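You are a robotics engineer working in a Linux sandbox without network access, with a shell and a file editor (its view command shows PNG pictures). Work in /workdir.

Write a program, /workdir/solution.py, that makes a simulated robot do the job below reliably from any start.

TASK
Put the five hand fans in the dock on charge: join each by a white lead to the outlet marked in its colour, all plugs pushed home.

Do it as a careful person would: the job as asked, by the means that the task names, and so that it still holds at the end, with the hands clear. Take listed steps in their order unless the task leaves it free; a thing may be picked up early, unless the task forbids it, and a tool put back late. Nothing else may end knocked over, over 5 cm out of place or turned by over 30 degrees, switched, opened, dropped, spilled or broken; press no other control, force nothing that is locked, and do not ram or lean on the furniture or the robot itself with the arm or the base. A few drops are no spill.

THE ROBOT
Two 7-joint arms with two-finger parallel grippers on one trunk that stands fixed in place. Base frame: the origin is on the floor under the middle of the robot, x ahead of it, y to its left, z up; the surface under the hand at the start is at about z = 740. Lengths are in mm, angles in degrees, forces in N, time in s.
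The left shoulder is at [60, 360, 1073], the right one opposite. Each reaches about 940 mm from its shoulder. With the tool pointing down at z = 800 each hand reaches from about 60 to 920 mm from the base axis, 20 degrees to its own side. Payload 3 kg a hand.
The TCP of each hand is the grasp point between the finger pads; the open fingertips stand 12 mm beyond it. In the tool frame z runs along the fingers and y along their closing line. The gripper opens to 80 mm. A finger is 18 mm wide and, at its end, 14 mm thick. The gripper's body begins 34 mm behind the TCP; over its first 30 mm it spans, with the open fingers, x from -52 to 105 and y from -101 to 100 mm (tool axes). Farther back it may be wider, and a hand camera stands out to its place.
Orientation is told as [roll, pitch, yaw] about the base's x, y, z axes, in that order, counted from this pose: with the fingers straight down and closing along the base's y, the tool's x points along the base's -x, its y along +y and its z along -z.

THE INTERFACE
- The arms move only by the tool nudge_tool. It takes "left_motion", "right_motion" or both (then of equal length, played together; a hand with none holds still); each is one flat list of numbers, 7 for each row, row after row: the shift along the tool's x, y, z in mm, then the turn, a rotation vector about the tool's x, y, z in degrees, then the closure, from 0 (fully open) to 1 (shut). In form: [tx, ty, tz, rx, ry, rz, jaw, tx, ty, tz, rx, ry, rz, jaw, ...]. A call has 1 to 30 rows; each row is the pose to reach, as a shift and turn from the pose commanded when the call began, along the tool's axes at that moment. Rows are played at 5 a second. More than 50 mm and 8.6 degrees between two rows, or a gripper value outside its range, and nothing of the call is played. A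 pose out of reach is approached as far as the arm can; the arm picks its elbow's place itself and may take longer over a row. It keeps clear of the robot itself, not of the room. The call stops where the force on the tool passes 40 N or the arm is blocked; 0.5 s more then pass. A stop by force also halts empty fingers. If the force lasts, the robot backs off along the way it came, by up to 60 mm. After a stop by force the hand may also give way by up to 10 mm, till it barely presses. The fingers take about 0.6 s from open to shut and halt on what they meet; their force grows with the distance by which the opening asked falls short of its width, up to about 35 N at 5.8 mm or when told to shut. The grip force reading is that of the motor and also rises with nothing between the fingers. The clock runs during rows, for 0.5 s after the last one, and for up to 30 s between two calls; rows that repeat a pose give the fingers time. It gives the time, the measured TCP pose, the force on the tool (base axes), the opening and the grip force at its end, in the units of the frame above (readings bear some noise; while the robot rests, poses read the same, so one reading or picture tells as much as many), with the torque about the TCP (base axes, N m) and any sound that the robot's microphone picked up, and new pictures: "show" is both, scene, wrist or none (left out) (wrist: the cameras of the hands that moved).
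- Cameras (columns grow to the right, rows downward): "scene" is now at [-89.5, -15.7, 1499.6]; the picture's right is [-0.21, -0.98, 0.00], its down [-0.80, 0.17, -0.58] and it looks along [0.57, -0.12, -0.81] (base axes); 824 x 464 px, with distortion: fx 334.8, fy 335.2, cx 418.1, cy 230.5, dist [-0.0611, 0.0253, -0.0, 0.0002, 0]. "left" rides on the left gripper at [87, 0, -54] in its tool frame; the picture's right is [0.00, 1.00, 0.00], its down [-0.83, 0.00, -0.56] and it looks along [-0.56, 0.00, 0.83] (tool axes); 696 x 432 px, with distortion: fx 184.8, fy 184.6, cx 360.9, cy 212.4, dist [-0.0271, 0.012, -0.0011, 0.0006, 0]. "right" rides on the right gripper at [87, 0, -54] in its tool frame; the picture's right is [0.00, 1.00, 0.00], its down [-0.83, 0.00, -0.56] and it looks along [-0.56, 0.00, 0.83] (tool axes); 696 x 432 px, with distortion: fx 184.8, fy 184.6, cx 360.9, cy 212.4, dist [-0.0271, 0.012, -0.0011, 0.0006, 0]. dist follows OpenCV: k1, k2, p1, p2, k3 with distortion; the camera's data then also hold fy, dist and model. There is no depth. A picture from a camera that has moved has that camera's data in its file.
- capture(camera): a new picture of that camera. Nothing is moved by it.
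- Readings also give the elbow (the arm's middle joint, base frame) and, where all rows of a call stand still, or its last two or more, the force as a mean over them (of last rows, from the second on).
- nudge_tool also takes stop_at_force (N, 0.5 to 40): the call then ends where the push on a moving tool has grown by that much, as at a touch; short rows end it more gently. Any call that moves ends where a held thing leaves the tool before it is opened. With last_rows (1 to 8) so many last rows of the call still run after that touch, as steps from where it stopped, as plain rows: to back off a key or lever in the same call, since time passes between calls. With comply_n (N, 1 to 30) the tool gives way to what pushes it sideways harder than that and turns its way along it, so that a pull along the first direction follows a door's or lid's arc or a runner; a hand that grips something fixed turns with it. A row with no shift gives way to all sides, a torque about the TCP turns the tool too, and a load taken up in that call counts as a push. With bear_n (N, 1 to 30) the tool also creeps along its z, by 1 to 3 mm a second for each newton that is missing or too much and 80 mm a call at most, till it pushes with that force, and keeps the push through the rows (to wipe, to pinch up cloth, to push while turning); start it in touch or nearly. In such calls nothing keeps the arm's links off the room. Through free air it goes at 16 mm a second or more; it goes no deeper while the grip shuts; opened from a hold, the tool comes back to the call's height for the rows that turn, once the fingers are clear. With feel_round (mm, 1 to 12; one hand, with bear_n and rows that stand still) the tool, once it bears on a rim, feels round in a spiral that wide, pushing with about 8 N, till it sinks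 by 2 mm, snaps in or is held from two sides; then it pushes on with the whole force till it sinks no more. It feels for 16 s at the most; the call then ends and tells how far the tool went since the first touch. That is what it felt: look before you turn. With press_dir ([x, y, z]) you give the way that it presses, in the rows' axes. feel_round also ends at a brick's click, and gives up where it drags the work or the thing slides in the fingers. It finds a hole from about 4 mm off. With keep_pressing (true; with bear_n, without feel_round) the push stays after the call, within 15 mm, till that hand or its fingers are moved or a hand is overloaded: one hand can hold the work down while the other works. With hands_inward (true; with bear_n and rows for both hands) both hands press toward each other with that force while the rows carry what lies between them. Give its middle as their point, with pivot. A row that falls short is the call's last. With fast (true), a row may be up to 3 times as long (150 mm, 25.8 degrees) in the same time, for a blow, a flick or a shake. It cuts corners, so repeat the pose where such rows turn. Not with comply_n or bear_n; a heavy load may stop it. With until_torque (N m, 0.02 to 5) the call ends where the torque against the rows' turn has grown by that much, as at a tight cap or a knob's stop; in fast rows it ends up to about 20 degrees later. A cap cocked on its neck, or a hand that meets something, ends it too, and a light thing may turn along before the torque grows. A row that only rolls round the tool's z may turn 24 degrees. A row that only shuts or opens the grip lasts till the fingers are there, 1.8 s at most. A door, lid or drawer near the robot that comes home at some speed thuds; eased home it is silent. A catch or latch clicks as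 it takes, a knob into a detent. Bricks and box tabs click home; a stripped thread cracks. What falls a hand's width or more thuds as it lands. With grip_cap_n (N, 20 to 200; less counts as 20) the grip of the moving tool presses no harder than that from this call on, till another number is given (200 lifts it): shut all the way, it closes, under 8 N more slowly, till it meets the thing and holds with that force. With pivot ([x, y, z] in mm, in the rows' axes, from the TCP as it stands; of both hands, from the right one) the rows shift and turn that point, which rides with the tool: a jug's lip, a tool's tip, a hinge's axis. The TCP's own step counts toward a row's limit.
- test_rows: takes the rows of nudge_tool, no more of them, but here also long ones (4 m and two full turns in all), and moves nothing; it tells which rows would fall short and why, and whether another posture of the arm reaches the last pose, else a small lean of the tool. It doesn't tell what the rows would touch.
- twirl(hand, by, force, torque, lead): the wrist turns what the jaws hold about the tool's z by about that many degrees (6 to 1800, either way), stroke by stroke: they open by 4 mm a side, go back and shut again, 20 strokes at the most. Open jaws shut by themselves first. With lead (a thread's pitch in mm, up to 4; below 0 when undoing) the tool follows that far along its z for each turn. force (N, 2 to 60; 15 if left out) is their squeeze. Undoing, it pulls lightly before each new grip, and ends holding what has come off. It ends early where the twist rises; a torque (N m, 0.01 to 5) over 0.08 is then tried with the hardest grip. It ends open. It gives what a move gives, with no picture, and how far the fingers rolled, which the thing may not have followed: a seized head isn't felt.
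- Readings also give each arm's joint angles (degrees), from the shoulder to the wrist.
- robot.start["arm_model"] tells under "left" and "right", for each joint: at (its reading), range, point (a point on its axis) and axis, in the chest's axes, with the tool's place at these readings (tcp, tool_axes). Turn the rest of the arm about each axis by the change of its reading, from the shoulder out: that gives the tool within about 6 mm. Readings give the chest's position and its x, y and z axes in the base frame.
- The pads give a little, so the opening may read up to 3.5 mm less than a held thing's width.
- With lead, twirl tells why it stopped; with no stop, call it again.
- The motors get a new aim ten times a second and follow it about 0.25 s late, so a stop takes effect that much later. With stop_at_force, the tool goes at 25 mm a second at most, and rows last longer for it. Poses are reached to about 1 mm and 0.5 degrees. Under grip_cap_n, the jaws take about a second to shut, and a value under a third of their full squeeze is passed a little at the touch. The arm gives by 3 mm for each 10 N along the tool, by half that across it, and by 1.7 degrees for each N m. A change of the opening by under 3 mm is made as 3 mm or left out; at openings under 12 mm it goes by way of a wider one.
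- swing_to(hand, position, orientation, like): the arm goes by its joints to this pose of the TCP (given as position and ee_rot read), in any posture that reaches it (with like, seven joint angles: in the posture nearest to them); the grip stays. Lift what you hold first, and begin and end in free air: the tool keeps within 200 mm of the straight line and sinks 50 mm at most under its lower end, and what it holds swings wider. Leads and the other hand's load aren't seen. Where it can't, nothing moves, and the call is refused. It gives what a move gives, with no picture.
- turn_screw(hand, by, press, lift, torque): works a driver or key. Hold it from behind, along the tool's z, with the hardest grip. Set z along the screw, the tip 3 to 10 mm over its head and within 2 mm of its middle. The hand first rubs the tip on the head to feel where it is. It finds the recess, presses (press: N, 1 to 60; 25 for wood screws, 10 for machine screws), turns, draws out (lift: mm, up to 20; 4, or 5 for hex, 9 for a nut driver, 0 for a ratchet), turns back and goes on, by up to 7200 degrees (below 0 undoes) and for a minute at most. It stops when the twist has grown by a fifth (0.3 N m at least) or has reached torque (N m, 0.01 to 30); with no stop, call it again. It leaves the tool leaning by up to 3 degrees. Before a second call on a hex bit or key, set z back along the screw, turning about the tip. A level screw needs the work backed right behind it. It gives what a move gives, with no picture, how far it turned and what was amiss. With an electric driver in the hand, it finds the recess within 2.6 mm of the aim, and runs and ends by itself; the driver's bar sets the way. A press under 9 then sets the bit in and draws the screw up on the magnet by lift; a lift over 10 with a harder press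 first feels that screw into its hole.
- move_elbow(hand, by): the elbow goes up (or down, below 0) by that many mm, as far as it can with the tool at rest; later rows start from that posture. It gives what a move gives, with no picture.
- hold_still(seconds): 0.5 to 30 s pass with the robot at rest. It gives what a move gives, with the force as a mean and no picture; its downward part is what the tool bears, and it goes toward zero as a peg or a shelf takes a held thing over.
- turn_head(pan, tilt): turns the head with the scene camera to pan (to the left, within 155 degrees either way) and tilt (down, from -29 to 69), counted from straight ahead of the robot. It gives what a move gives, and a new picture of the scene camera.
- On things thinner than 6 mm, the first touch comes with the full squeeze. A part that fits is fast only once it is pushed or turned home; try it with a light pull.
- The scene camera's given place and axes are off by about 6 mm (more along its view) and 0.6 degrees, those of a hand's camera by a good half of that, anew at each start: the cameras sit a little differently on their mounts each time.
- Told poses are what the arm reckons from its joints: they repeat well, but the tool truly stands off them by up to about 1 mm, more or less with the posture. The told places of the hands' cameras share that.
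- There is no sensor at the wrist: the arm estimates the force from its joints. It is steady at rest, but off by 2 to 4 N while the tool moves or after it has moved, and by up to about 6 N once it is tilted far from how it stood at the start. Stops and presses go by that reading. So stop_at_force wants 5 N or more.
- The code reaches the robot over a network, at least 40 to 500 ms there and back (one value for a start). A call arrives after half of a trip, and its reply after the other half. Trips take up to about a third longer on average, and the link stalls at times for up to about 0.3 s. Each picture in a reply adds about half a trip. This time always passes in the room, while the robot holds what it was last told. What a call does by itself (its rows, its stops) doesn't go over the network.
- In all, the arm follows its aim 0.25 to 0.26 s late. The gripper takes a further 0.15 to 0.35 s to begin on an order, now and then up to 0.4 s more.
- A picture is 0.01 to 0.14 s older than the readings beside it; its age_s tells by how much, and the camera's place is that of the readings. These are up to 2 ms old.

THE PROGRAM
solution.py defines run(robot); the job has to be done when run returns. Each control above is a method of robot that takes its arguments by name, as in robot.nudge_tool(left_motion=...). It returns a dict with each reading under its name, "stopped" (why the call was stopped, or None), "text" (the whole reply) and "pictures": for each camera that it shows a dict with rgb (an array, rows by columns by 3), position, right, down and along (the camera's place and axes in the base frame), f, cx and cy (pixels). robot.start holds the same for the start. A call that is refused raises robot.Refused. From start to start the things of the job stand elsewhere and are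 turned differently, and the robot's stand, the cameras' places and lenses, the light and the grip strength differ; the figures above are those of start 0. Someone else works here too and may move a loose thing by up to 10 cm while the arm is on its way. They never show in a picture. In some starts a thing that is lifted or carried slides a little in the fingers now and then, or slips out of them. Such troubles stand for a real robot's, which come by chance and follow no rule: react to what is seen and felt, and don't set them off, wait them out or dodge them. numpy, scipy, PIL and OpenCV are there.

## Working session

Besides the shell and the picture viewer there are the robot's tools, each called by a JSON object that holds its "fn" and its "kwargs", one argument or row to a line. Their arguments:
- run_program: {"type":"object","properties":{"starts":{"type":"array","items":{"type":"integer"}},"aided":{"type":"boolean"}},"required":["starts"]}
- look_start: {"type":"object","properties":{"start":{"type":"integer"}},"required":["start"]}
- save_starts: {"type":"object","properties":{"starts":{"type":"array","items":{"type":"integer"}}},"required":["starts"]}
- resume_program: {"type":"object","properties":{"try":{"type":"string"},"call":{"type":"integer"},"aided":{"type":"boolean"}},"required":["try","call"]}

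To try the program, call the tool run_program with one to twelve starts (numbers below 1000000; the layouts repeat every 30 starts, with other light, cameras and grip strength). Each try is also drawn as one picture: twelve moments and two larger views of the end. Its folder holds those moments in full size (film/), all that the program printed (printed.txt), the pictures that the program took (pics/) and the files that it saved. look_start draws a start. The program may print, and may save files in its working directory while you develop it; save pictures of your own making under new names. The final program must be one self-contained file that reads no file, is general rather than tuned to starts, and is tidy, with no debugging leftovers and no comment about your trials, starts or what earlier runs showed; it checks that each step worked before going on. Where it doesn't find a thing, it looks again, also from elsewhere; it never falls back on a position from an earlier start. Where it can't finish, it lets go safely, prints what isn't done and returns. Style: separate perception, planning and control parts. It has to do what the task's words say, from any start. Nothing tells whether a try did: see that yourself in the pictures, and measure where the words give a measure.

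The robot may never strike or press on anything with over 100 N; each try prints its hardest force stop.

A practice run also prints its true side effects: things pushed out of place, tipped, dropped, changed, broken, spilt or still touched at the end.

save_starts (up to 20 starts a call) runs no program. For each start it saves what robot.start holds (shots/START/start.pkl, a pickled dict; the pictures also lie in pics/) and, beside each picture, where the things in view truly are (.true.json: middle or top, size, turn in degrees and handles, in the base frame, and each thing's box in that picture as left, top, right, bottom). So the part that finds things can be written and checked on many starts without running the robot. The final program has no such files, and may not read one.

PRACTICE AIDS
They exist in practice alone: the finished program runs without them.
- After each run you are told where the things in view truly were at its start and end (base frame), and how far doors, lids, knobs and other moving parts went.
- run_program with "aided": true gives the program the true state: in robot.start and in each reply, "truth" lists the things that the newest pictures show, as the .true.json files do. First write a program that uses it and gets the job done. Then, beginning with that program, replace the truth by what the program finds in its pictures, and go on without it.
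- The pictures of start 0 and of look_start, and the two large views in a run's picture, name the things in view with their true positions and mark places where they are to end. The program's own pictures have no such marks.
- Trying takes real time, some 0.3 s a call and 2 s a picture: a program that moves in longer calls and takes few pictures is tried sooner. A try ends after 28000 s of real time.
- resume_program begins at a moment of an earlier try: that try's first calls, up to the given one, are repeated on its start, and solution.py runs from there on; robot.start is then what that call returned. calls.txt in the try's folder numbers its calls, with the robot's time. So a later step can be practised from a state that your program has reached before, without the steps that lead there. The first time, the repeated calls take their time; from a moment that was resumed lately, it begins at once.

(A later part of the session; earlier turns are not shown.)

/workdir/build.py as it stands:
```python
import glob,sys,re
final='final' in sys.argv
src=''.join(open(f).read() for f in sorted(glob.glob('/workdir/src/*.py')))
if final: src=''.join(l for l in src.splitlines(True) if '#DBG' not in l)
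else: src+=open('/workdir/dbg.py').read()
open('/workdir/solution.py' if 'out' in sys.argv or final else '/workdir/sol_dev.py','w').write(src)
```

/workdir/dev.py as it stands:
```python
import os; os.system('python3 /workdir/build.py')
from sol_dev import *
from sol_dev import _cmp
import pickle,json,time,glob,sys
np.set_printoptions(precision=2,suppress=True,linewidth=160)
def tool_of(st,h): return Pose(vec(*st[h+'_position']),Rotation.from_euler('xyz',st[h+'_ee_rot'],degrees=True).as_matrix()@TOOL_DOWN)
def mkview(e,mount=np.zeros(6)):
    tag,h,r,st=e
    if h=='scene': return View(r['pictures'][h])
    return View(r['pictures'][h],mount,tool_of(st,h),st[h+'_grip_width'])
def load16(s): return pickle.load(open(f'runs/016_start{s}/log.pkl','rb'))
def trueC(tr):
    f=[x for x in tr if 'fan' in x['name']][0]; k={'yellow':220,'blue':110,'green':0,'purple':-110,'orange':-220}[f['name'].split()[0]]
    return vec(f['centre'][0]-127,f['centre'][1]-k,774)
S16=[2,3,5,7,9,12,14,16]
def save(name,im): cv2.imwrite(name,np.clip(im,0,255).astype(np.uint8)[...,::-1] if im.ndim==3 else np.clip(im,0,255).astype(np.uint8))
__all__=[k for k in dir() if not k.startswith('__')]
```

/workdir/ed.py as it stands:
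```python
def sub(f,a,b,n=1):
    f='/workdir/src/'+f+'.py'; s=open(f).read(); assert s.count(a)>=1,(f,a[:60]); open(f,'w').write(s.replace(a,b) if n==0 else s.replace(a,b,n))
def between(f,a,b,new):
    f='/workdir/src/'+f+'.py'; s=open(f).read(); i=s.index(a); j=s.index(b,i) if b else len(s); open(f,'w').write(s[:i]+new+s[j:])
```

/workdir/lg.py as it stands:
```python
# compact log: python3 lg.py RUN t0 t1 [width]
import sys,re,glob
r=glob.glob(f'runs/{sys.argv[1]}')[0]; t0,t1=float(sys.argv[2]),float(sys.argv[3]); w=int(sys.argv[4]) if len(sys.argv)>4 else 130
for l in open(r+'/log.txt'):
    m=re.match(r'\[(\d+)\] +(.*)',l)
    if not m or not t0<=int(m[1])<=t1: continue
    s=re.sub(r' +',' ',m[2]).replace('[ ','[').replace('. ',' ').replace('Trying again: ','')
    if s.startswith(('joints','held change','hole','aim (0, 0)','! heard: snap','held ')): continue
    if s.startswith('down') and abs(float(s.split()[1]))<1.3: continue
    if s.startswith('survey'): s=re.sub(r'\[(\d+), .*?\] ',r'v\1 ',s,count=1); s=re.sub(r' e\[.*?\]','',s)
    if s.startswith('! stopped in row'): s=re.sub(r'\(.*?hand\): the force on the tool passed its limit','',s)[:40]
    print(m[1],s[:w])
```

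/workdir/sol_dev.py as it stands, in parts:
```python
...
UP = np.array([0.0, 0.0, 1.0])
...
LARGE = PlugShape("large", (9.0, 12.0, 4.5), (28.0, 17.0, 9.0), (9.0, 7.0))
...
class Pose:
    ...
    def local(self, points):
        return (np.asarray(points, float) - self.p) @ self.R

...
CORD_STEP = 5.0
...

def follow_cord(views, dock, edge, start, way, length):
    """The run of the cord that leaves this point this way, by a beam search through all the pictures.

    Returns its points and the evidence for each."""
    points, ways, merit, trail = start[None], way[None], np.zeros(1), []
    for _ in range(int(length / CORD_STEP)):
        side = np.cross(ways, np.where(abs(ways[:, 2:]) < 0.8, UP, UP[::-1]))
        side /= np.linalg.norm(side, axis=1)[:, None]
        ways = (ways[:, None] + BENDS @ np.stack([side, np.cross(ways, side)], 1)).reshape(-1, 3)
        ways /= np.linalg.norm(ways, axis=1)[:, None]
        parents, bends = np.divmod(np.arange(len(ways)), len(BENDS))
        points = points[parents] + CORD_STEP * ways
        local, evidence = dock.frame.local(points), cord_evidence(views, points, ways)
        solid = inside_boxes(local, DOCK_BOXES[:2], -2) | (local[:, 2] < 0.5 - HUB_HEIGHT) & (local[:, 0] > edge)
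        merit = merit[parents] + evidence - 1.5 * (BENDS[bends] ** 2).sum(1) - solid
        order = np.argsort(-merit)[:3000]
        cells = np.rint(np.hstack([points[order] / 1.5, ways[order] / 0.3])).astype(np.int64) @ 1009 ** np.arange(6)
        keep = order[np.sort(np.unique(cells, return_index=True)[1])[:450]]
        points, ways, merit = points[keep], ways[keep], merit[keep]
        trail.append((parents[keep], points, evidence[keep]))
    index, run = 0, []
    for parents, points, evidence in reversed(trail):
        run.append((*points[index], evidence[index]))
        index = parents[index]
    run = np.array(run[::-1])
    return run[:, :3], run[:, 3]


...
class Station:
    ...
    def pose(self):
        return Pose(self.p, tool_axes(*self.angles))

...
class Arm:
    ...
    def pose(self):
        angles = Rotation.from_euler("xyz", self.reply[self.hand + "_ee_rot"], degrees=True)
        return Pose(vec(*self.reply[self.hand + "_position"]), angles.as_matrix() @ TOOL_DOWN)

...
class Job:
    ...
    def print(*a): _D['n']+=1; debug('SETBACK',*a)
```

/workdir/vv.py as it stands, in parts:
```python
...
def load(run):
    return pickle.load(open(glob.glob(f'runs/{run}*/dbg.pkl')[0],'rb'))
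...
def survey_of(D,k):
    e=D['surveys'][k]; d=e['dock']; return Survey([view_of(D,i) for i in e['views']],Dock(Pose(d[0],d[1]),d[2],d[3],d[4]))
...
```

View /workdir/v/m.png

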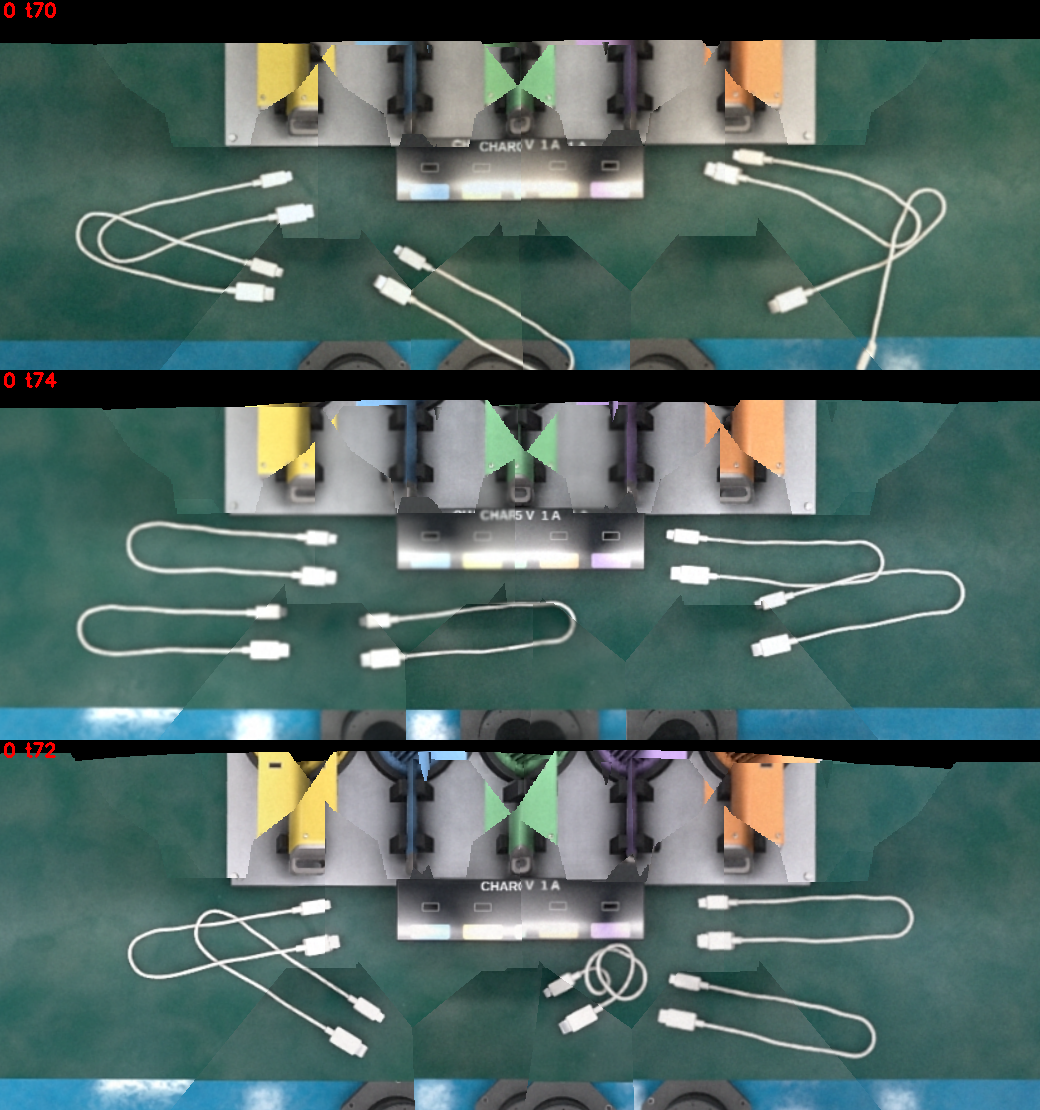

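```bash
cd /workdir; python3 lg.py 031_start8 75 900 105 | grep -v "^[0-9]* \(grip 1[126]\|close\|after\|cord\)" | head -120
```

```text
95 survey 1 v18 11 plugs; s[381 -301 746.] h-78 r90 p-0 s0.59 FALSE
95 leads [2,201 -35,203 d6c] [-59,-254 -105,-253 d17c] [-71,250 -109,250 d10c] *[-79,139 -117,135 d17c] [4,-
95 carry small 0.0 [340.2 179.1 752.7] [-84.5 0 0 ] [328 234.5 743.2] -75.0
120 ! stopped in row 2  at 40 N (the reading
122 caged 24 s[328 234 743.] h103 r0 p-0 s0.90 e[0.2 -0.9 0.8] tilt90
142 push [-0.4 0.3 -6.9] [-0.6 0.8 2.6] ['snap'] 12.1
166 survey 2 v27 10 plugs; l[336 153 746.] h130 r2 p-17 s0.82 tilt75 / s[381 -300 746.] h-78 r90 p-0 s0.59 FA
166 leads [2,200 -35,203 d6c] [-59,-253 -104,-253 d17c] [-71,250 -109,250 d7c] [3,-166 -33,-172 d16c] [-38,-3
166 carry large 0.0 [336.3 153.1 752.9] [-49.8 0 0 ] [277.8 39.6 744 ] -15.0
190 caged 33 l[279 39 744.] h163 r0 p0 s0.73 e[-0.4 -0.3 0 ] tilt90
211 push [-0.1 0.5 -8.7] [-1 1.1 1.5] ['snap'] 16.1
214 FAN 1 -168.0
234 survey 3 v36 9 plugs; s[380 -293 747.] h-79 r90 p-0 s0.72 FALSE
234 leads *[-72,252 -110,252 d4c] [3,-165 -34,-171 d13c] [1,201 -36,204 d10c] [-60,-253 -105,-252 d15c] [-39,
270 push [-0.6 0.1 -7.3] [-1.9 -4 -0.5] ['snap'] 12.1
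293 survey 4 v44 9 plugs; s[380 -295 747.] h-79 r90 p-0 s0.73 FALSE / s[371 -248 747.] h-78 r90 p0 s0.40 FALS
293 leads [3,-165 -34,-171 d10c] [-60,-253 -105,-252 d13c] [1,201 -36,203 d21c] [-39,-335 - d60] *[- -81,230 
327 push [-0.3 -0.5 -8.5] [-2.6 -0.5 0.3] ['snap'] 16.1
330 FAN 3 -168.0
333 ! left hand out of reach, approached as far as the arm can: row 3 (row 3: the arm would meet the robot's 
348 ! right hand out of reach, approached as far as the arm can: row 4 (row 4: the arm would meet the other a
350 ! stopped in row 3  at 57 N (the reading
350 survey 5 v52 7 plugs; s[381 -300 746.] h-78 r90 p-0 s0.57 FALSE
350 leads *[-59,-253 -104,-253 d19c] [1,200 -35,202 d89] [4,-165 -33,-172 d19c]
350 carry small 4.4 [359.7 -214.3 752.7] [-74.2 0 0 ] [307.6 -155.4 743.2] -60.0
367 down 3.2 [0.7 0.5 -0.1]
373 down 3.3 [-0.1 1.1 2.8]
390 ! stopped in row 4  at 40 N (the reading
393 ! stopped in row 4  at 56 N (the reading
393 survey 6 v58 6 plugs; 
393 leads *[-112,-196 -107,-251 d14c] [2,200 -35,202 d83] [3,-165 -34,-173 d17c]
424 push [-0.8 1 -7.3] [-1.2 1.9 2 ] ['snap'] 12.1
445 ! right hand out of reach, approached as far as the arm can: row 4 (row 4: the arm would meet the other a
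448 ! stopped in row 4  at 55 N (the reading
448 survey 7 v66 5 plugs; 
448 leads [2,200 -35,202 d83] [4,-165 -33,-172 d88] *[- -98,-248 d36]
453 ! stopped in row 4  at 40 N (the reading
453 stopped stopped in row 4 (right hand): the force on the tool passed its limit at 40 N (the reading [1.6 0
453 SETBACK the right arm didn't get through.
458 ! stopped in row 4  at 60 N (the reading
459 ! stopped in row 2  at 40 N (the reading
466 survey 8 v71 5 plugs; 
466 leads [2,200 -35,203 d85] [4,-166 -33,-173 d87] *[- -97,-248 d30]
495 push [0.2 0.1 -8.8] [-0.7 2.2 -0.1] ['snap'] 16.1
498 FAN 0 -168.0
514 survey 9 v79 3 plugs; s[420 -117 744.] h118 r0 p-0 s0.50 tilt89
514 leads *[1,202 -36,204 d12c]
514 carry large 0.0 [384.5 245.2 753.4] [86.1 0 0 ] [298.5 250.7 744.7] 60.0
529 down 1.36 [0.5 -2.1 -1 ]
536 down 1.93 [1.2 0.7 -0.6]
541 ! left hand out of reach, approached as far as the arm can: row 6 (row 6: joint 5, 6 at its end (1 is at 
542 ! left hand out of reach, approached as far as the arm can: row 1 (row 1: joint 5, 6 at its end (1 is at 
544 ! left hand out of reach, approached as far as the arm can: row 1 (row 1: joint 5, 6 at its end (1 is at 
545 ! left hand out of reach, approached as far as the arm can: row 1 (row 1: joint 5, 6 at its end (1 is at 
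546 ! left hand out of reach, approached as far as the arm can: row 1 (row 1: joint 5, 6 at its end (1 is at 
546 survey 10 v85 4 plugs; s[359 395 747.] h65 r90 p-0 s0.40 FALSE / s[428 289 741.] h88 r52 p-1 s0.38 FALSE
546 leads *[1,202 -123,212 d87]
557 ! left hand out of reach, approached as far as the arm can: row 1 (row 1: joint 5, 6 at its end (1 is at 
558 ! left hand out of reach, approached as far as the arm can: row 1 (row 1: joint 5, 6 at its end (1 is at 
560 ! left hand out of reach, approached as far as the arm can: row 1 (row 1: joint 5, 6 at its end (1 is at 
562 SETBACK the small plug can't be got at.
579 ! left hand out of reach, approached as far as the arm can: row 1 (row 1: joint 5, 6 at its end (1 is at 
580 ! left hand out of reach, approached as far as the arm can: row 1 (row 1: joint 5, 6 at its end (1 is at 
581 ! left hand out of reach, approached as far as the arm can: row 1 (row 1: joint 5, 6 at its end (1 is at 
582 ! left hand out of reach, approached as far as the arm can: row 1 (row 1: joint 5, 6 at its end (1 is at 
583 ! left hand out of reach, approached as far as the arm can: row 1 (row 1: joint 5, 6 at its end (1 is at 
583 survey 11 v95 2 plugs; 
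583 leads *[1,203 -122,214 d4c]
589 ! left hand out of reach, approached as far as the arm can: row 1 (row 1: joint 5, 6 at its end (1 is at 
590 ! left hand out of reach, approached as far as the arm can: row 1 (row 1: joint 5, 6 at its end (1 is at 
592 ! left hand out of reach, approached as far as the arm can: row 1 (row 1: joint 5, 6 at its end (1 is at 
594 SETBACK the small plug can't be got at.
611 ! left hand out of reach, approached as far as the arm can: row 1 (row 1: joint 5, 6 at its end (1 is at 
612 ! left hand out of reach, approached as far as the arm can: row 1 (row 1: joint 5, 6 at its end (1 is at 
613 ! left hand out of reach, approached as far as the arm can: row 1 (row 1: joint 5, 6 at its end (1 is at 
615 ! left hand out of reach, approached as far as the arm can: row 1 (row 1: joint 5, 6 at its end (1 is at 
616 ! left hand out of reach, approached as far as the arm can: row 1 (row 1: joint 5, 6 at its end (1 is at 
617 ! left hand out of reach, approached as far as the arm can: row 1 (row 1: joint 5, 6 at its end (1 is at 
617 survey 12 v105 2 plugs; 
617 leads *[1,203 -122,214 d5c]
624 ! left hand out of reach, approached as far as the arm can: row 1 (row 1: joint 5, 6 at its end (1 is at 
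626 ! left hand out of reach, approached as far as the arm can: row 1 (row 1: joint 5, 6 at its end (1 is at 
627 ! left hand out of reach, approached as far as the arm can: row 1 (row 1: joint 5, 6 at its end (1 is at 
646 ! left hand out of reach, approached as far as the arm can: row 1 (row 1: joint 5, 6 at its end (1 is at 
647 ! left hand out of reach, approached as far as the arm can: row 1 (row 1: joint 5, 6 at its end (1 is at 
648 ! left hand out of reach, approached as far as the arm can: row 1 (row 1: joint 5, 6 at its end (1 is at 
650 SETBACK the small plug can't be got at.
667 ! left hand out of reach, approached as far as the arm can: row 2 (row 2: joint 5, 6 at its end (1 is at 
685 survey 13 v121 4 plugs; l[408 -121 749.] h151 r9 p-15 s0.60 tilt72 / s[420 -118 744.] h116 r0 p-0 s0.52 t
685 leads *[2,201 -122,211 d7c] [- -11,-160 d60]
725 SETBACK the small plug can't be got at.
753 survey 14 v137 4 plugs; l[408 -121 749.] h150 r4 p-12 s0.55 tilt72 / s[419 -119 746.] h116 r4 p-2 s0.50 t
753 leads *[2,201 -122,211 d2c]
795 SETBACK the small plug can't be got at.
830 survey 15 v153 4 plugs; s[419 -117 747.] h117 r0 p-2 s0.56 tilt89 / l[406 -120 745.] h147 r0 p-0 s0.49 ti
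830 leads *[1,202 -123,213 d10c]
846 haul 40.0 8.21 [423.9 302.7 752.2] -85.73 [307.4 190.7 744 ] 60.0
854 down 8.06 [0 0.1 -1.7]
856 grip 0.0
856 SETBACK the fingers missed the cord.
859 FAN 4 -168.0
872 survey 16 v164 4 plugs; s[420 -117 744.] h118 r0 p0 s0.49 tilt89 / l[407 -121 745.] h147 r0 p-0 s0.49 til
872 leads *[1,202 -123,213 d6c]
889 haul 45.0 8.72 [423.8 307.5 752.2] -85.91 [307.4 190.7 744 ] 60.0
897 down 8.16 [0.7 0.3 -0.2]
898 grip 0.0
898 SETBACK the fingers missed the cord.
```

```bash
cd /workdir; grep -n "^\[\(33[0-9]\|34[0-9]\|350\|51[4-9]\|5[234][0-9]\)\]" runs/031_start8/log.txt | cut -c1-200 | grep -v "leads\|survey"; grep -c . runs/031_start8/calls.txt; awk '$2>329 && $2<351' runs/031_start8/calls.txt | cut -c1-100 | tr '\n' ';'; python3 - <<'E'
import pickle,glob
f=sorted(glob.glob('/workdir/shots/*/start.pkl'))[0]; S=pickle.load(open(f,'rb'))
m=S['arm_model']['left']
print(type(m), m.keys() if hasattr(m,'keys') else '')
for j in (m['joints'] if 'joints' in m else m): print(j)
print({k:v for k,v in m.items() if k!='joints'})
E
```

```text
70:[330] after 51
71:[330] FAN 3 -168.0
72:[333]    ! left hand out of reach, approached as far as the arm can: row 3 (row 3: the arm would meet the robot's body; short by 36.0 mm and 4.0 degrees)
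73:[338] joints right [ -6. -24.  -4. 148.  -2.  56.  -9.]
74:[348]    ! right hand out of reach, approached as far as the arm can: row 4 (row 4: the arm would meet the other arm; short by 12.0 mm and 0.0 degrees) | stopped
75:[350]    ! stopped in row 3 (right hand): the force on the tool passed its limit at 57 N (the readings are from after the stop) (hand on the other arm); the comm
78:[350] carry small 4.4 [ 359.7 -214.3  752.7] [-74.2   0.    0. ] [ 307.6 -155.4  743.2] -60.0
125:[514] carry large 0.0 [384.5 245.2 753.4] [86.1  0.   0. ] [298.5 250.7 744.7] 60.0
126:[524] close 84 l[384. 245. 745.] h-94 r0 p-0 s0.80 e[-1.5 -0.2 -1.2] tilt90
127:[529] down 1.36 [ 0.5 -2.1 -1. ]
128:[531] grip 16.1
129:[536] down 1.93 [ 1.2  0.7 -0.6]
130:[539] joints left [-18.  23.  57. 158. 115. -21. -20.]
131:[541]    ! left hand out of reach, approached as far as the arm can: row 6 (row 6: joint 5, 6 at its end (1 is at the shoulder); short by 16.0 mm and 7.0 degrees
132:[542]    ! left hand out of reach, approached as far as the arm can: row 1 (row 1: joint 5, 6 at its end (1 is at the shoulder); short by 2.0 mm and 4.0 degrees)
133:[544]    ! left hand out of reach, approached as far as the arm can: row 1 (row 1: joint 5, 6 at its end (1 is at the shoulder); short by 20.0 mm and 6.0 degrees
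134:[545]    ! left hand out of reach, approached as far as the arm can: row 1 (row 1: joint 5, 6 at its end (1 is at the shoulder); short by 23.0 mm and 5.0 degrees
135:[546]    ! left hand out of reach, approached as far as the arm can: row 1 (row 1: joint 5, 6 at its end (1 is at the shoulder); short by 20.0 mm and 4.0 degrees
1497
180 330.5 s nudge_tool;181 330.7 s capture;182 332.7 s nudge_tool;183 338.4 s swing_to;184 340.7 s nudge_tool;185 341.1 s capture;186 343.1 s nudge_tool;187 343.2 s capture;188 345.2 s nudge_tool;189 345.4 s capture;190 347.8 s nudge_tool;191 347.9 s capture;192 350.4 s nudge_tool;193 350.6 s capture;<class 'dict'> dict_keys(['at', 'range', 'point', 'axis', 'slides', 'tcp', 'tool_axes'])
at
range
point
axis
slides
tcp
tool_axes
{'at': [17.93, 10.43, 5.08, 106.11, -1.03, 63.53, 23.4], 'range': [[-164.0, 164.0], [-99.0, 99.0], [-164.0, 164.0], [6.0, 174.0], [-164.0, 164.0], [-33.0, 179.0], [-209.0, 119.0]], 'point': [[60.0, 360.0, 0.0], [60.0, 360.0, 0.0], [114.5, 342.4, 310.8], [189.1, 310.6, 295.9], [538.9, 160.9, 198.4], [538.9, 160.9, 198.4], [619.6, 126.0, 91.3]], 'axis': [[0.0, 0.0, -1.0], [0.3078, 0.9515, 0.0], [-0.1723, 0.0557, -0.9835], [0.3894, 0.9209, -0.016], [-0.8215, 0.3551, 0.4462], [0.3968, 0.9179, 0.0], [0.0004, -0.0002, 1.0]], 'slides': [False, False, False, False, False, False, False], 'tcp': [619.6, 126.1, -8.7], 'tool_axes': [[-1.0, -0.0003, 0.0004], [-0.0003, 1.0, 0.0002], [-0.0004, 0.0002, -1.0]]}
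```

```bash
cd /workdir; cat runs/031_start*/log.txt | grep "out of reach" | sed 's/.*(row [0-9]*: //' | cut -c1-50 | sort | uniq -c | sort -rn | head; grep -c "out of reach" runs/031_start*/log.txt runs/024*/log.txt runs/023*/log.txt | tr '\n' ' '; echo; grep -h joints runs/031_start8/log.txt | head -14 | cut -c1-80
```

```text
     29 joint 5, 6 at its end (1 is at the shoulder); shor
      7 the arm is stretched; short by 6.0 mm and 0.0 degr
      3 the arm is stretched; short by 7.0 mm and 0.0 degr
      3 joint 6 at its end (1 is at the shoulder); short b
      2 the arm is stretched; short by 5.0 mm and 2.0 degr
      2 joint 1 at its end (1 is at the shoulder); short b
      1 the arm would meet the robot's body; short by 36.0
      1 the arm would meet the other arm; short by 19.0 mm
      1 the arm would meet the other arm; short by 12.0 mm
      1 the arm is stretched; short by 9.0 mm and 0.0 degr
runs/031_start0/log.txt:1 runs/031_start12/log.txt:8 runs/031_start15/log.txt:1 runs/031_start2/log.txt:13 runs/031_start5/log.txt:0 runs/031_start6/log.txt:4 runs/031_start8/log.txt:32 runs/031_start9/log.txt:2 runs/024_start0/log.txt:0 runs/024_start12/log.txt:22 runs/024_start15/log.txt:0 runs/024_start2/log.txt:24 runs/024_start4/log.txt:16 runs/024_start5/log.txt:0 runs/024_start6/log.txt:0 runs/024_start8/log.txt:10 runs/024_start9/log.txt:1 runs/023_start1/log.txt:0 runs/023_start3/log.txt:14 runs/023_start7/log.txt:1 
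[7] joints left [ -3. -25.  -7. 149.  -3.  56.  -8.]
[45] joints right [ -5. -24.  -5. 149.  -2.  56.  -8.]
[74] joints right [ 44.  12. -33. 135.  13.  69.   1.]
[146] joints right [100.  47. -50. 131.  12.  -4.  55.]
[224] joints left [ -6. -24.  -4. 148.  -2.  56.  -9.]
[273] joints left [111.  61. -64. 138. 129.  18. -55.]
[338] joints right [ -6. -24.  -4. 148.  -2.  56.  -9.]
[376] joints right [-71. -17. 127. 163.  62.  15.  56.]
[428] joints right [ -39.   56.   72.  139. -123.   64.  115.]
[456] joints right [-13.  39.  57. 111.  -7.  75.  48.]
[503] joints left [  8.  -7.  28. 156.   7.  31.  30.]
[539] joints left [-18.  23.  57. 158. 115. -21. -20.]
[577] joints left [ -56.    8.   60.  138.  165.  -29. -164.]
[610] joints left [ -55.    8.   59.  138.  165.  -29. -164.]
```

```bash
cd /workdir; for s in 6 12; do echo == $s; python3 lg.py 031_start$s 75 2000 100 | grep -v "^[0-9]* \(grip 1[126]\|close .*s0.[6-9]\|after\|cord\|! .*stretched\|survey.*plugs; $\|caged.*s0.[7-9]\)" | sed 's/leads.*\(\*\[[^]]*\]\).*/\1/; s/push.*snap.*/SNAP/; s/carry \([a-z]*\) [0-9.]* \(\[[^]]*\]\) \[\([^ ]*\) [^]]*\]/carry \1 \2 \3 ->/; s/\.[0-9]\b//g' | awk '{printf "%s; ", $0} /SNAP|SETBACK/{print ""}'; done
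```

```text
== 6
89 *[-81,54 -118,62 d15c]; 89 carry small [388 94 753 ] -102 -> [367 -35 743] -105; 142 SNAP; 
157 survey 2 v28 9 plugs; l[372 95 748.] h143 r2 p-17 s0.81 tilt74; 157 leads [-97,166 -134,156 d0c] [-96,-223 -133,-212 d11c] [-11,168 -48,165 d5c] [-39,-152 -77,-153 d11c; 157 carry large [372 95 754] -37 -> [328 130 744] -30; 179 down 2.76 [-0 -1 2]; 201 leads [-97,166 -134,156 d1c] [-96,-223 -133,-212 d11c] [-39,-152 -77,-153 d8c] [-10,168 -48,165 d5c]; 231 SNAP; 
234 FAN 1 -168; 253 *[-98,167 -134,157 d7c]; 289 SNAP; 
310 *[- -100,146 d42]; 310 carry large [370 187 753] 4 -> [358 190 745 ] -0; 354 push [-0 0 -2] [-1 0 -0] [] 16; 357 aim (1, 0) [1 0 2]; 360 push [1 0 -1] [-2 1 0] [] 16; 363 aim (-1, 0) [-1 -0 2]; 366 push [-2 -0 -3] [-2 0 1] [] 16; 370 push [-2 0 -5] [-1 2 0] [] 16; 374 push [-2 -0 -5] [-3 0 -2] [] 16; 379 push [-0 -0 -7] [-0 2 -3] [] 16; 383 push [-0 0 -8] [-0 0 -0] [] 16; 386 push [-0 -0 -8] [0 -2 -2] [] 16; 391 push [-0 0 -8] [1 0 -1] [] 16; 395 push [-0 0 -8] [-0 1 -1 ] [] 16; 398 aim (0, 1) [0 1 2]; 402 SNAP; 
406 FAN 3 -168; 423 *[-96,-223 -133,-212 d13c]; 423 carry small [372 -183 755 ] -106 -> [347 -110 743] -75; 437 down 1.74 [-1 -1 4]; 444 down 2 [-2 -0 1]; 458 *[-122,-150 -133,-212 d10c]; 488 SNAP; 
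502 *[- -103,-191 d44]; 502 carry large [366 -151 753 ] 3 -> [347 -155 744] -0; 513 down 1.66 [-0 -0 1]; 519 down 1.98 [-0 -0 1]; 541 SNAP; 
544 FAN 0 -168; 562 *[-10,168 -48,166 d11c]; 562 carry large [421 206 753] 91 -> [348 205 745 ] 75; 596 *[-10,168 -121,166 d10c]; 596 carry small [459 209 753] -86 -> [398 190 744] 105; 631 *[-73,149 -122,164 d6c]; 654 ! left hand out of reach, approached as far as the arm can: row 4 (row 4: joint 6 at its end (1 is a; 654 stopped out of reach [-1 0 -1]; 654 SETBACK the left arm didn't get through.; 
662 down 8 [-2 1 1]; 682 *[- -78,146 d60]; 682 carry large [401 185 755] -11 -> [338 55 745 ] 105; 697 down 1.74 [-0 0 -2]; 704 down 2.42 [0 -2 -2]; 719 *[-113,177 -131,16 d61c]; 737 grip 13; 737 SETBACK the fingers didn't shut cleanly on the small plug.; 
754 *[-114,178 -131,16 d21c]; 772 grip 13; 772 SETBACK the fingers didn't shut cleanly on the small plug.; 
796 *[-114,178 -131,15 d17c]; 796 haul 10 4.25 [363 247 751] -87.39 [357 159 743] 105; 813 grip 1; 848 survey 16 v127 4 plugs; s[360 159 747.] h-65 r2 p-16 s0.89 tilt70; 848 *[-109,119 -132,15 d53c]; 848 carry small [360 159 754] 115 -> [348 114 743] 105; 871 down 1.56 [-0 -0 0]; 894 push [-0 1 -2] [-4 -0 3] [] 12; 898 aim (1, 0) [1 -0 2 ]; 902 push [0 1 -2] [-6 0 3] [] 12; 905 aim (-1, 0) [-1 -0 1]; 909 push [-1 0 -2] [-2 -0 1] [] 12; 912 aim (0, 1) [-1 1 2]; 915 push [0 1 0] [-3 1 -0] [] 12; 918 aim (0, -1) [-0 -1 2]; 923 push [-0 -0 -3] [-3 0 2] [] 12; 927 push [0 0 -3] [-4 0 3] [] 12; 931 push [-1 0 -3 ] [0 1 4 ] [] 12; 936 push [-0 0 -3] [-3 -0 2] [] 12; 940 push [0 1 -3] [-4 -1 4] [] 12; 945 push [-0 -0 -3] [-2 3 3] [] 12; 949 push [-1 -0 -3] [-3 0 4] [] 12; 954 push [0 1 -3] [-6 -1 5 ] [] 12; 957 aim (2, 0) [3 0 1]; 961 push [2 0 -1] [-2 0 0] [] 12; 964 aim (-2, 0) [-2 -0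 1]; 968 SNAP; 
972 SNAP; 
994 *[- -45,105 d58]; 1007 haul 45 14.89 [461 202 752] -94.39 [357 190 745 ] -0; 1018 grip 1; 1050 *[- -99,143 d45]; 1050 carry large [370 183 753] 10 -> [358 220 745 ] -0; 1068 down 3.24 [-1 -1 -1]; 1082 *[- -110,181 d30]; 1111 SNAP; 
1114 FAN 4 -168; 1132 *[-39,-152 -77,-152 d12c]; 1132 carry large [392 -112 753 ] -90 -> [347 -110 744] -75; 1174 *[-39,-152 -122,-150 d14c]; 1174 carry small [430 -112 753 ] -88 -> [397 -110 743] -105; 1194 ! stopped in row 4  at 40 N (the reading; 1218 SNAP; 
1232 *[- -73,-170 d43]; 1232 scrape large [402 -120 761 ] [57 30 0 ] [-7 -11 -0 ]; 1240 close 182 l[395 -133 745.] h147 r0 p-0 s0.56 e[-0 -1 -0] tilt90; 1244 down 2.89 [-1 -1 0]; 1259 *[- -75,-174 d32]; 1259 scrape large [401 -124 761 ] [54 30 0 ] [-8 -11 -0 ]; 1267 close 188 l[393 -136 745.] h144 r0 p-0 s0.58 e[0 -2 -0] tilt90; 1271 down 3 [-1 0 1 ]; 1286 *[- -75,-174 d33]; 1286 scrape large [401 -124 761 ] [54 30 0 ] [-8 -11 -0 ]; 1293 close 194 l[394 -136 745.] h144 r0 p-0 s0.52 e[1 -2 -0] tilt90; 1294 ! right hand out of reach, approached as far as the arm can: row 2 (row 2: joint 6 at its end (1 is ; 1294 stopped out of reach [-2 0 1]; 1294 SETBACK the right arm didn't get through.; 
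1309 *[- -75,-174 d31]; 1309 haul 40 4.31 [445 -171 751] -40.61 [366 -185 744] -15; 1323 grip 1; 1351 *[- -105,-222 d42]; 1381 SNAP; 
1394 final 213; == 12
100 survey 1 v18 12 plugs; l[498 -207 745.] h93 r0 p-0 s0.57 tilt90 / s[610 306 747.] h74 r90 p-0 s0.39 ; 100 leads [-75,-251 -113,-253 d13c] [-34,-143 -72,-146 d29c] [-93,150 -123,173 d24c] *[-75,-12 -110,-27 ; 100 carry small [494 -73 753] -69 -> [428 -30 743] -90; 155 SNAP; 
172 survey 2 v27 9 plugs; l[481 -58 749.] h160 r9 p-16 s0.61 tilt69; 172 leads [-75,-251 -113,-253 d12c] [-34,-143 -72,-146 d19c] [-93,150 -123,173 d26c] [-2,231 -42,244 d10; 172 carry large [481 -58 756] -20 -> [428 -60 744] -15; 195 down 3.57 [-1 -0 0]; 210 leads [-75,-251 -113,-253 d14c] [-34,-143 -72,-146 d18c] [-93,150 -123,173 d27c] [-3,231 -42,243 d89; 246 SNAP; 
249 FAN 1 -168; 270 *[-94,150 -124,174 d10c]; 307 SNAP; 
324 survey 5 v49 7 plugs; l[564 126 745.] h-91 r0 p-0 s0.47 tilt77; 324 *[- -113,178 d34]; 359 SNAP; 
363 FAN 3 -168; 384 *[-75,-251 -113,-253 d14c]; 384 carry small [494 -307 755] -86 -> [448 -255 743] -60; 400 down 1.45 [-1 0 1]; 407 down 1.85 [-1 0 -0]; 412 caged 63 s[449 -258 744.] h120 r0 p-0 s0.69 e[1 -0 -0] tilt90; 434 SNAP; 
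451 *[- -87,-228 d52]; 485 SNAP; 
488 FAN 0 -168; 508 survey 8 v74 4 plugs; l[592 98 750.] h-136 r5 p-4 s0.53 tilt67; 508 *[-7,180 22,157 d116]; 508 carry small [562 120 753] 48 -> [487 120 744] 45; 556 SNAP; 
573 survey 9 v83 3 plugs; l[588 96 749.] h-152 r3 p-9 s0.47 tilt69; 573 *[- 18,156 d59]; 591 SETBACK the large plug can't be got at.; 
606 *[- 18,156 d58]; 625 SETBACK the large plug can't be got at.; 
643 survey 11 v103 3 plugs; l[588 96 750.] h-150 r2 p-11 s0.56 tilt69; 643 *[- 18,155 d50]; 674 SETBACK the large plug can't be got at.; 
697 survey 12 v119 3 plugs; l[589 96 750.] h33 r11 p-1 s0.47 tilt69; 697 *[- 18,156 d65]; 728 SETBACK the large plug can't be got at.; 
745 survey 13 v135 3 plugs; l[590 98 745.] h35 r0 p-0 s0.43 tilt69; 745 *[- 19,158 d63]; 779 SETBACK the large plug can't be got at.; 
803 survey 14 v151 3 plugs; l[588 96 750.] h29 r1 p11 s0.54 tilt69; 803 *[- 17,155 d52]; 834 SETBACK the large plug can't be got at.; 
838 FAN 4 -168; 853 survey 15 v167 3 plugs; l[588 95 750.] h31 r0 p-3 s0.50 tilt69; 853 *[-34,-143 -72,-146 d18c]; 853 carry large [497 -207 753] -89 -> [448 -210 744] -75; 893 survey 16 v173 3 plugs; l[589 95 749.] h-149 r0 p2 s0.56 tilt69; 893 *[-34,-143 -121,-150 d13c]; 893 carry small [535 -204 753] -87 -> [498 -195 743] -105; 942 SNAP; 
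959 survey 17 v182 2 plugs; l[589 96 745.] h34 r0 p-0 s0.40 tilt69; 959 *[- -70,-168 d43]; 959 scrape large [506 -219 761] [53 30 0 ] [-8 -11 -0 ]; 969 close 187 l[498 -230 745.] h144 r0 p-0 s0.53 e[0 -1 -1] tilt90; 991 survey 18 v188 2 plugs; l[590 97 745.] h-148 r0 p0 s0.48 tilt69; 991 *[- -77,-181 d31]; 1024 SNAP; 
1027 FAN 0 -168; 1047 survey 19 v196 1 plugs; l[588 96 749.] h-150 r1 p-7 s0.46 tilt69; 1047 *[- 17,155 d60]; 1065 haul 45 20.08 [642 116 789] 6.47 [487 165 744] 15; 1075 grip 1; 1108 *[- -75,230 d54]; 1143 SNAP; 
1158 final 219; 
```

```bash
cd /workdir; cat > /tmp/e.py <<'E'
import sys; sys.path.insert(0,'/workdir')
from ed import *
sub('e_trail','def follow_cord(views, dock, edge, start, way, length):','def follow_cord(views, dock, edge, start, way, length, goal=None):')
sub('e_trail','''    Returns its points and the evidence for each."""''','''    With a goal, it has to end there. Returns its points and the evidence for each."""''')
sub('e_trail','    for _ in range(int(length / CORD_STEP)):','    for left in np.arange(length - CORD_STEP, -1, -CORD_STEP):')
sub('e_trail','''        order = np.argsort(-merit)[:3000]''','''        if goal is not None:
            merit -= 0.1 * np.maximum(np.linalg.norm(points - goal, axis=1) - 0.97 * left - 12, 0)
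        order = np.argsort(-merit)[:3000]''')
E
python3 /tmp/e.py; python3 build.py; cat > t_teth.py <<'E'
# constrained cord search from each large plug to the socket, on logged surveys
from vv import *
import re
from multiprocessing import Pool
def job(r):
    D=pickle.load(open(r+'/dbg.pkl','rb')); out=[]; done=set()
    for l in open(r+'/log.txt'):
        m=re.search(r'FAN (\d)',l)
        if m: fan=int(m[1])
        m=re.search(r'survey (\d+)',l)
        if m: k=int(m[1])
        m=re.search(r'\*\[- (-?\d+),(-?\d+)',l)
        if m and fan not in done:
            done.add(fan); xy=np.array([int(m[1]),int(m[2])]); S=survey_of(D,k); F=S.dock.frame; goal=S.dock.sockets[fan]+55*UP; row=[]
            for p in S.plugs:
                if p.shape is LARGE and np.linalg.norm(p.tail-goal)<335:
                    t=time.time(); P,ev=follow_cord(S.pictures,S.dock,-168,p.tail,-p.axis,325,goal)
                    row.append(f"{'*' if np.linalg.norm(F.local(p.pose.p)[:2]-xy)<8 else ''}{ev.mean():.2f}/{ev[:40].mean():.2f}")
            out.append(f'f{fan}k{k} '+' '.join(sorted(row)))
    return r[5:]+f' ({time.time()-t:.1f}s) '+' | '.join(out)
if __name__=='__main__':
    for s in Pool(4).map(job,sorted(sum([glob.glob(f'runs/{a}') for a in sys.argv[1:]],[]))): print(s)
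E
nproc; OMP_NUM_THREADS=1 timeout 570 python3 t_teth.py '031_start[0256]' '031_start[89]' 031_start12 '023_*'
```

```text
2
023_start1 (1.0s) f2k2 *0.65/0.71 0.29/0.37 0.31/0.43 | f1k8 *0.44/0.71 0.21/0.25 | f3k15 *0.50/0.72 0.28/0.22 | f0k17 *0.55/0.74 | f4k19 *0.59/0.76
023_start3 (1.0s) f2k5 *0.70/0.83 0.17/0.18 0.21/0.26 0.24/0.24 | f1k7 *0.35/0.53 0.23/0.27 | f3k10 *0.52/0.57 0.26/0.26 | f0k12 *0.58/0.73 | f4k14 *0.62/0.73
023_start7 (1.0s) f2k6 *0.69/0.85 0.13/0.13 0.17/0.22 0.23/0.30 | f1k9 *0.37/0.56 0.28/0.35 | f3k14 *0.55/0.63 0.29/0.27 | f0k16 *0.62/0.74 | f4k19 *0.67/0.74
031_start0 (1.1s) f2k3 *0.62/0.71 0.15/0.19 0.24/0.34 | f1k12 *0.40/0.64 0.21/0.23 | f3k15 *0.22/0.19 0.46/0.67 | f0k18 *0.45/0.73 | f4k19 *0.63/0.77
031_start12 (0.9s) f2k2 *0.59/0.74 0.17/0.21 0.30/0.30 0.36/0.48 | f1k5 *0.50/0.63 0.48/0.59 | f3k7 *0.51/0.73 0.35/0.47 | f0k9 *0.34/0.55 | f4k17 *0.59/0.74
031_start2 (1.0s) f2k6 *0.75/0.84 0.16/0.21 0.21/0.13 0.26/0.29 | f1k8 *0.60/0.83 0.41/0.48 | f3k10 *0.53/0.79 0.50/0.58 | f0k13 *0.66/0.76 | f4k18 *0.65/0.77
031_start5 (1.0s) f2k2 *0.65/0.85 0.16/0.15 0.19/0.15 0.21/0.27 0.25/0.33 | f1k4 *0.64/0.68 0.45/0.49 | f3k6 *0.48/0.68 0.44/0.60 | f0k10 *0.73/0.76 | f4k13 *0.70/0.83
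031_start6 (0.9s) f2k2 *0.63/0.81 0.16/0.17 0.29/0.40 0.30/0.35 | f1k5 *0.49/0.68 0.38/0.51 | f3k8 *0.48/0.70 0.37/0.41 | f0k12 *0.25/0.29 | f4k22 *0.61/0.73
031_start8 (5.1s) f2k2 *0.67/0.77 0.26/0.35 0.27/0.37 | f1k4 *0.46/0.68 0.38/0.54 | f3k7 *0.50/0.75 0.46/0.54 | f4k18 0.41/0.66 | f0k23 
031_start9 (0.4s) f2k2 *0.71/0.84 0.27/0.37 0.30/0.29 | f1k4 *0.58/0.75 0.36/0.48 | f3k8 *0.61/0.74 0.28/0.31 | f0k18 *0.69/0.76 | f4k19 *0.33/0.39
```

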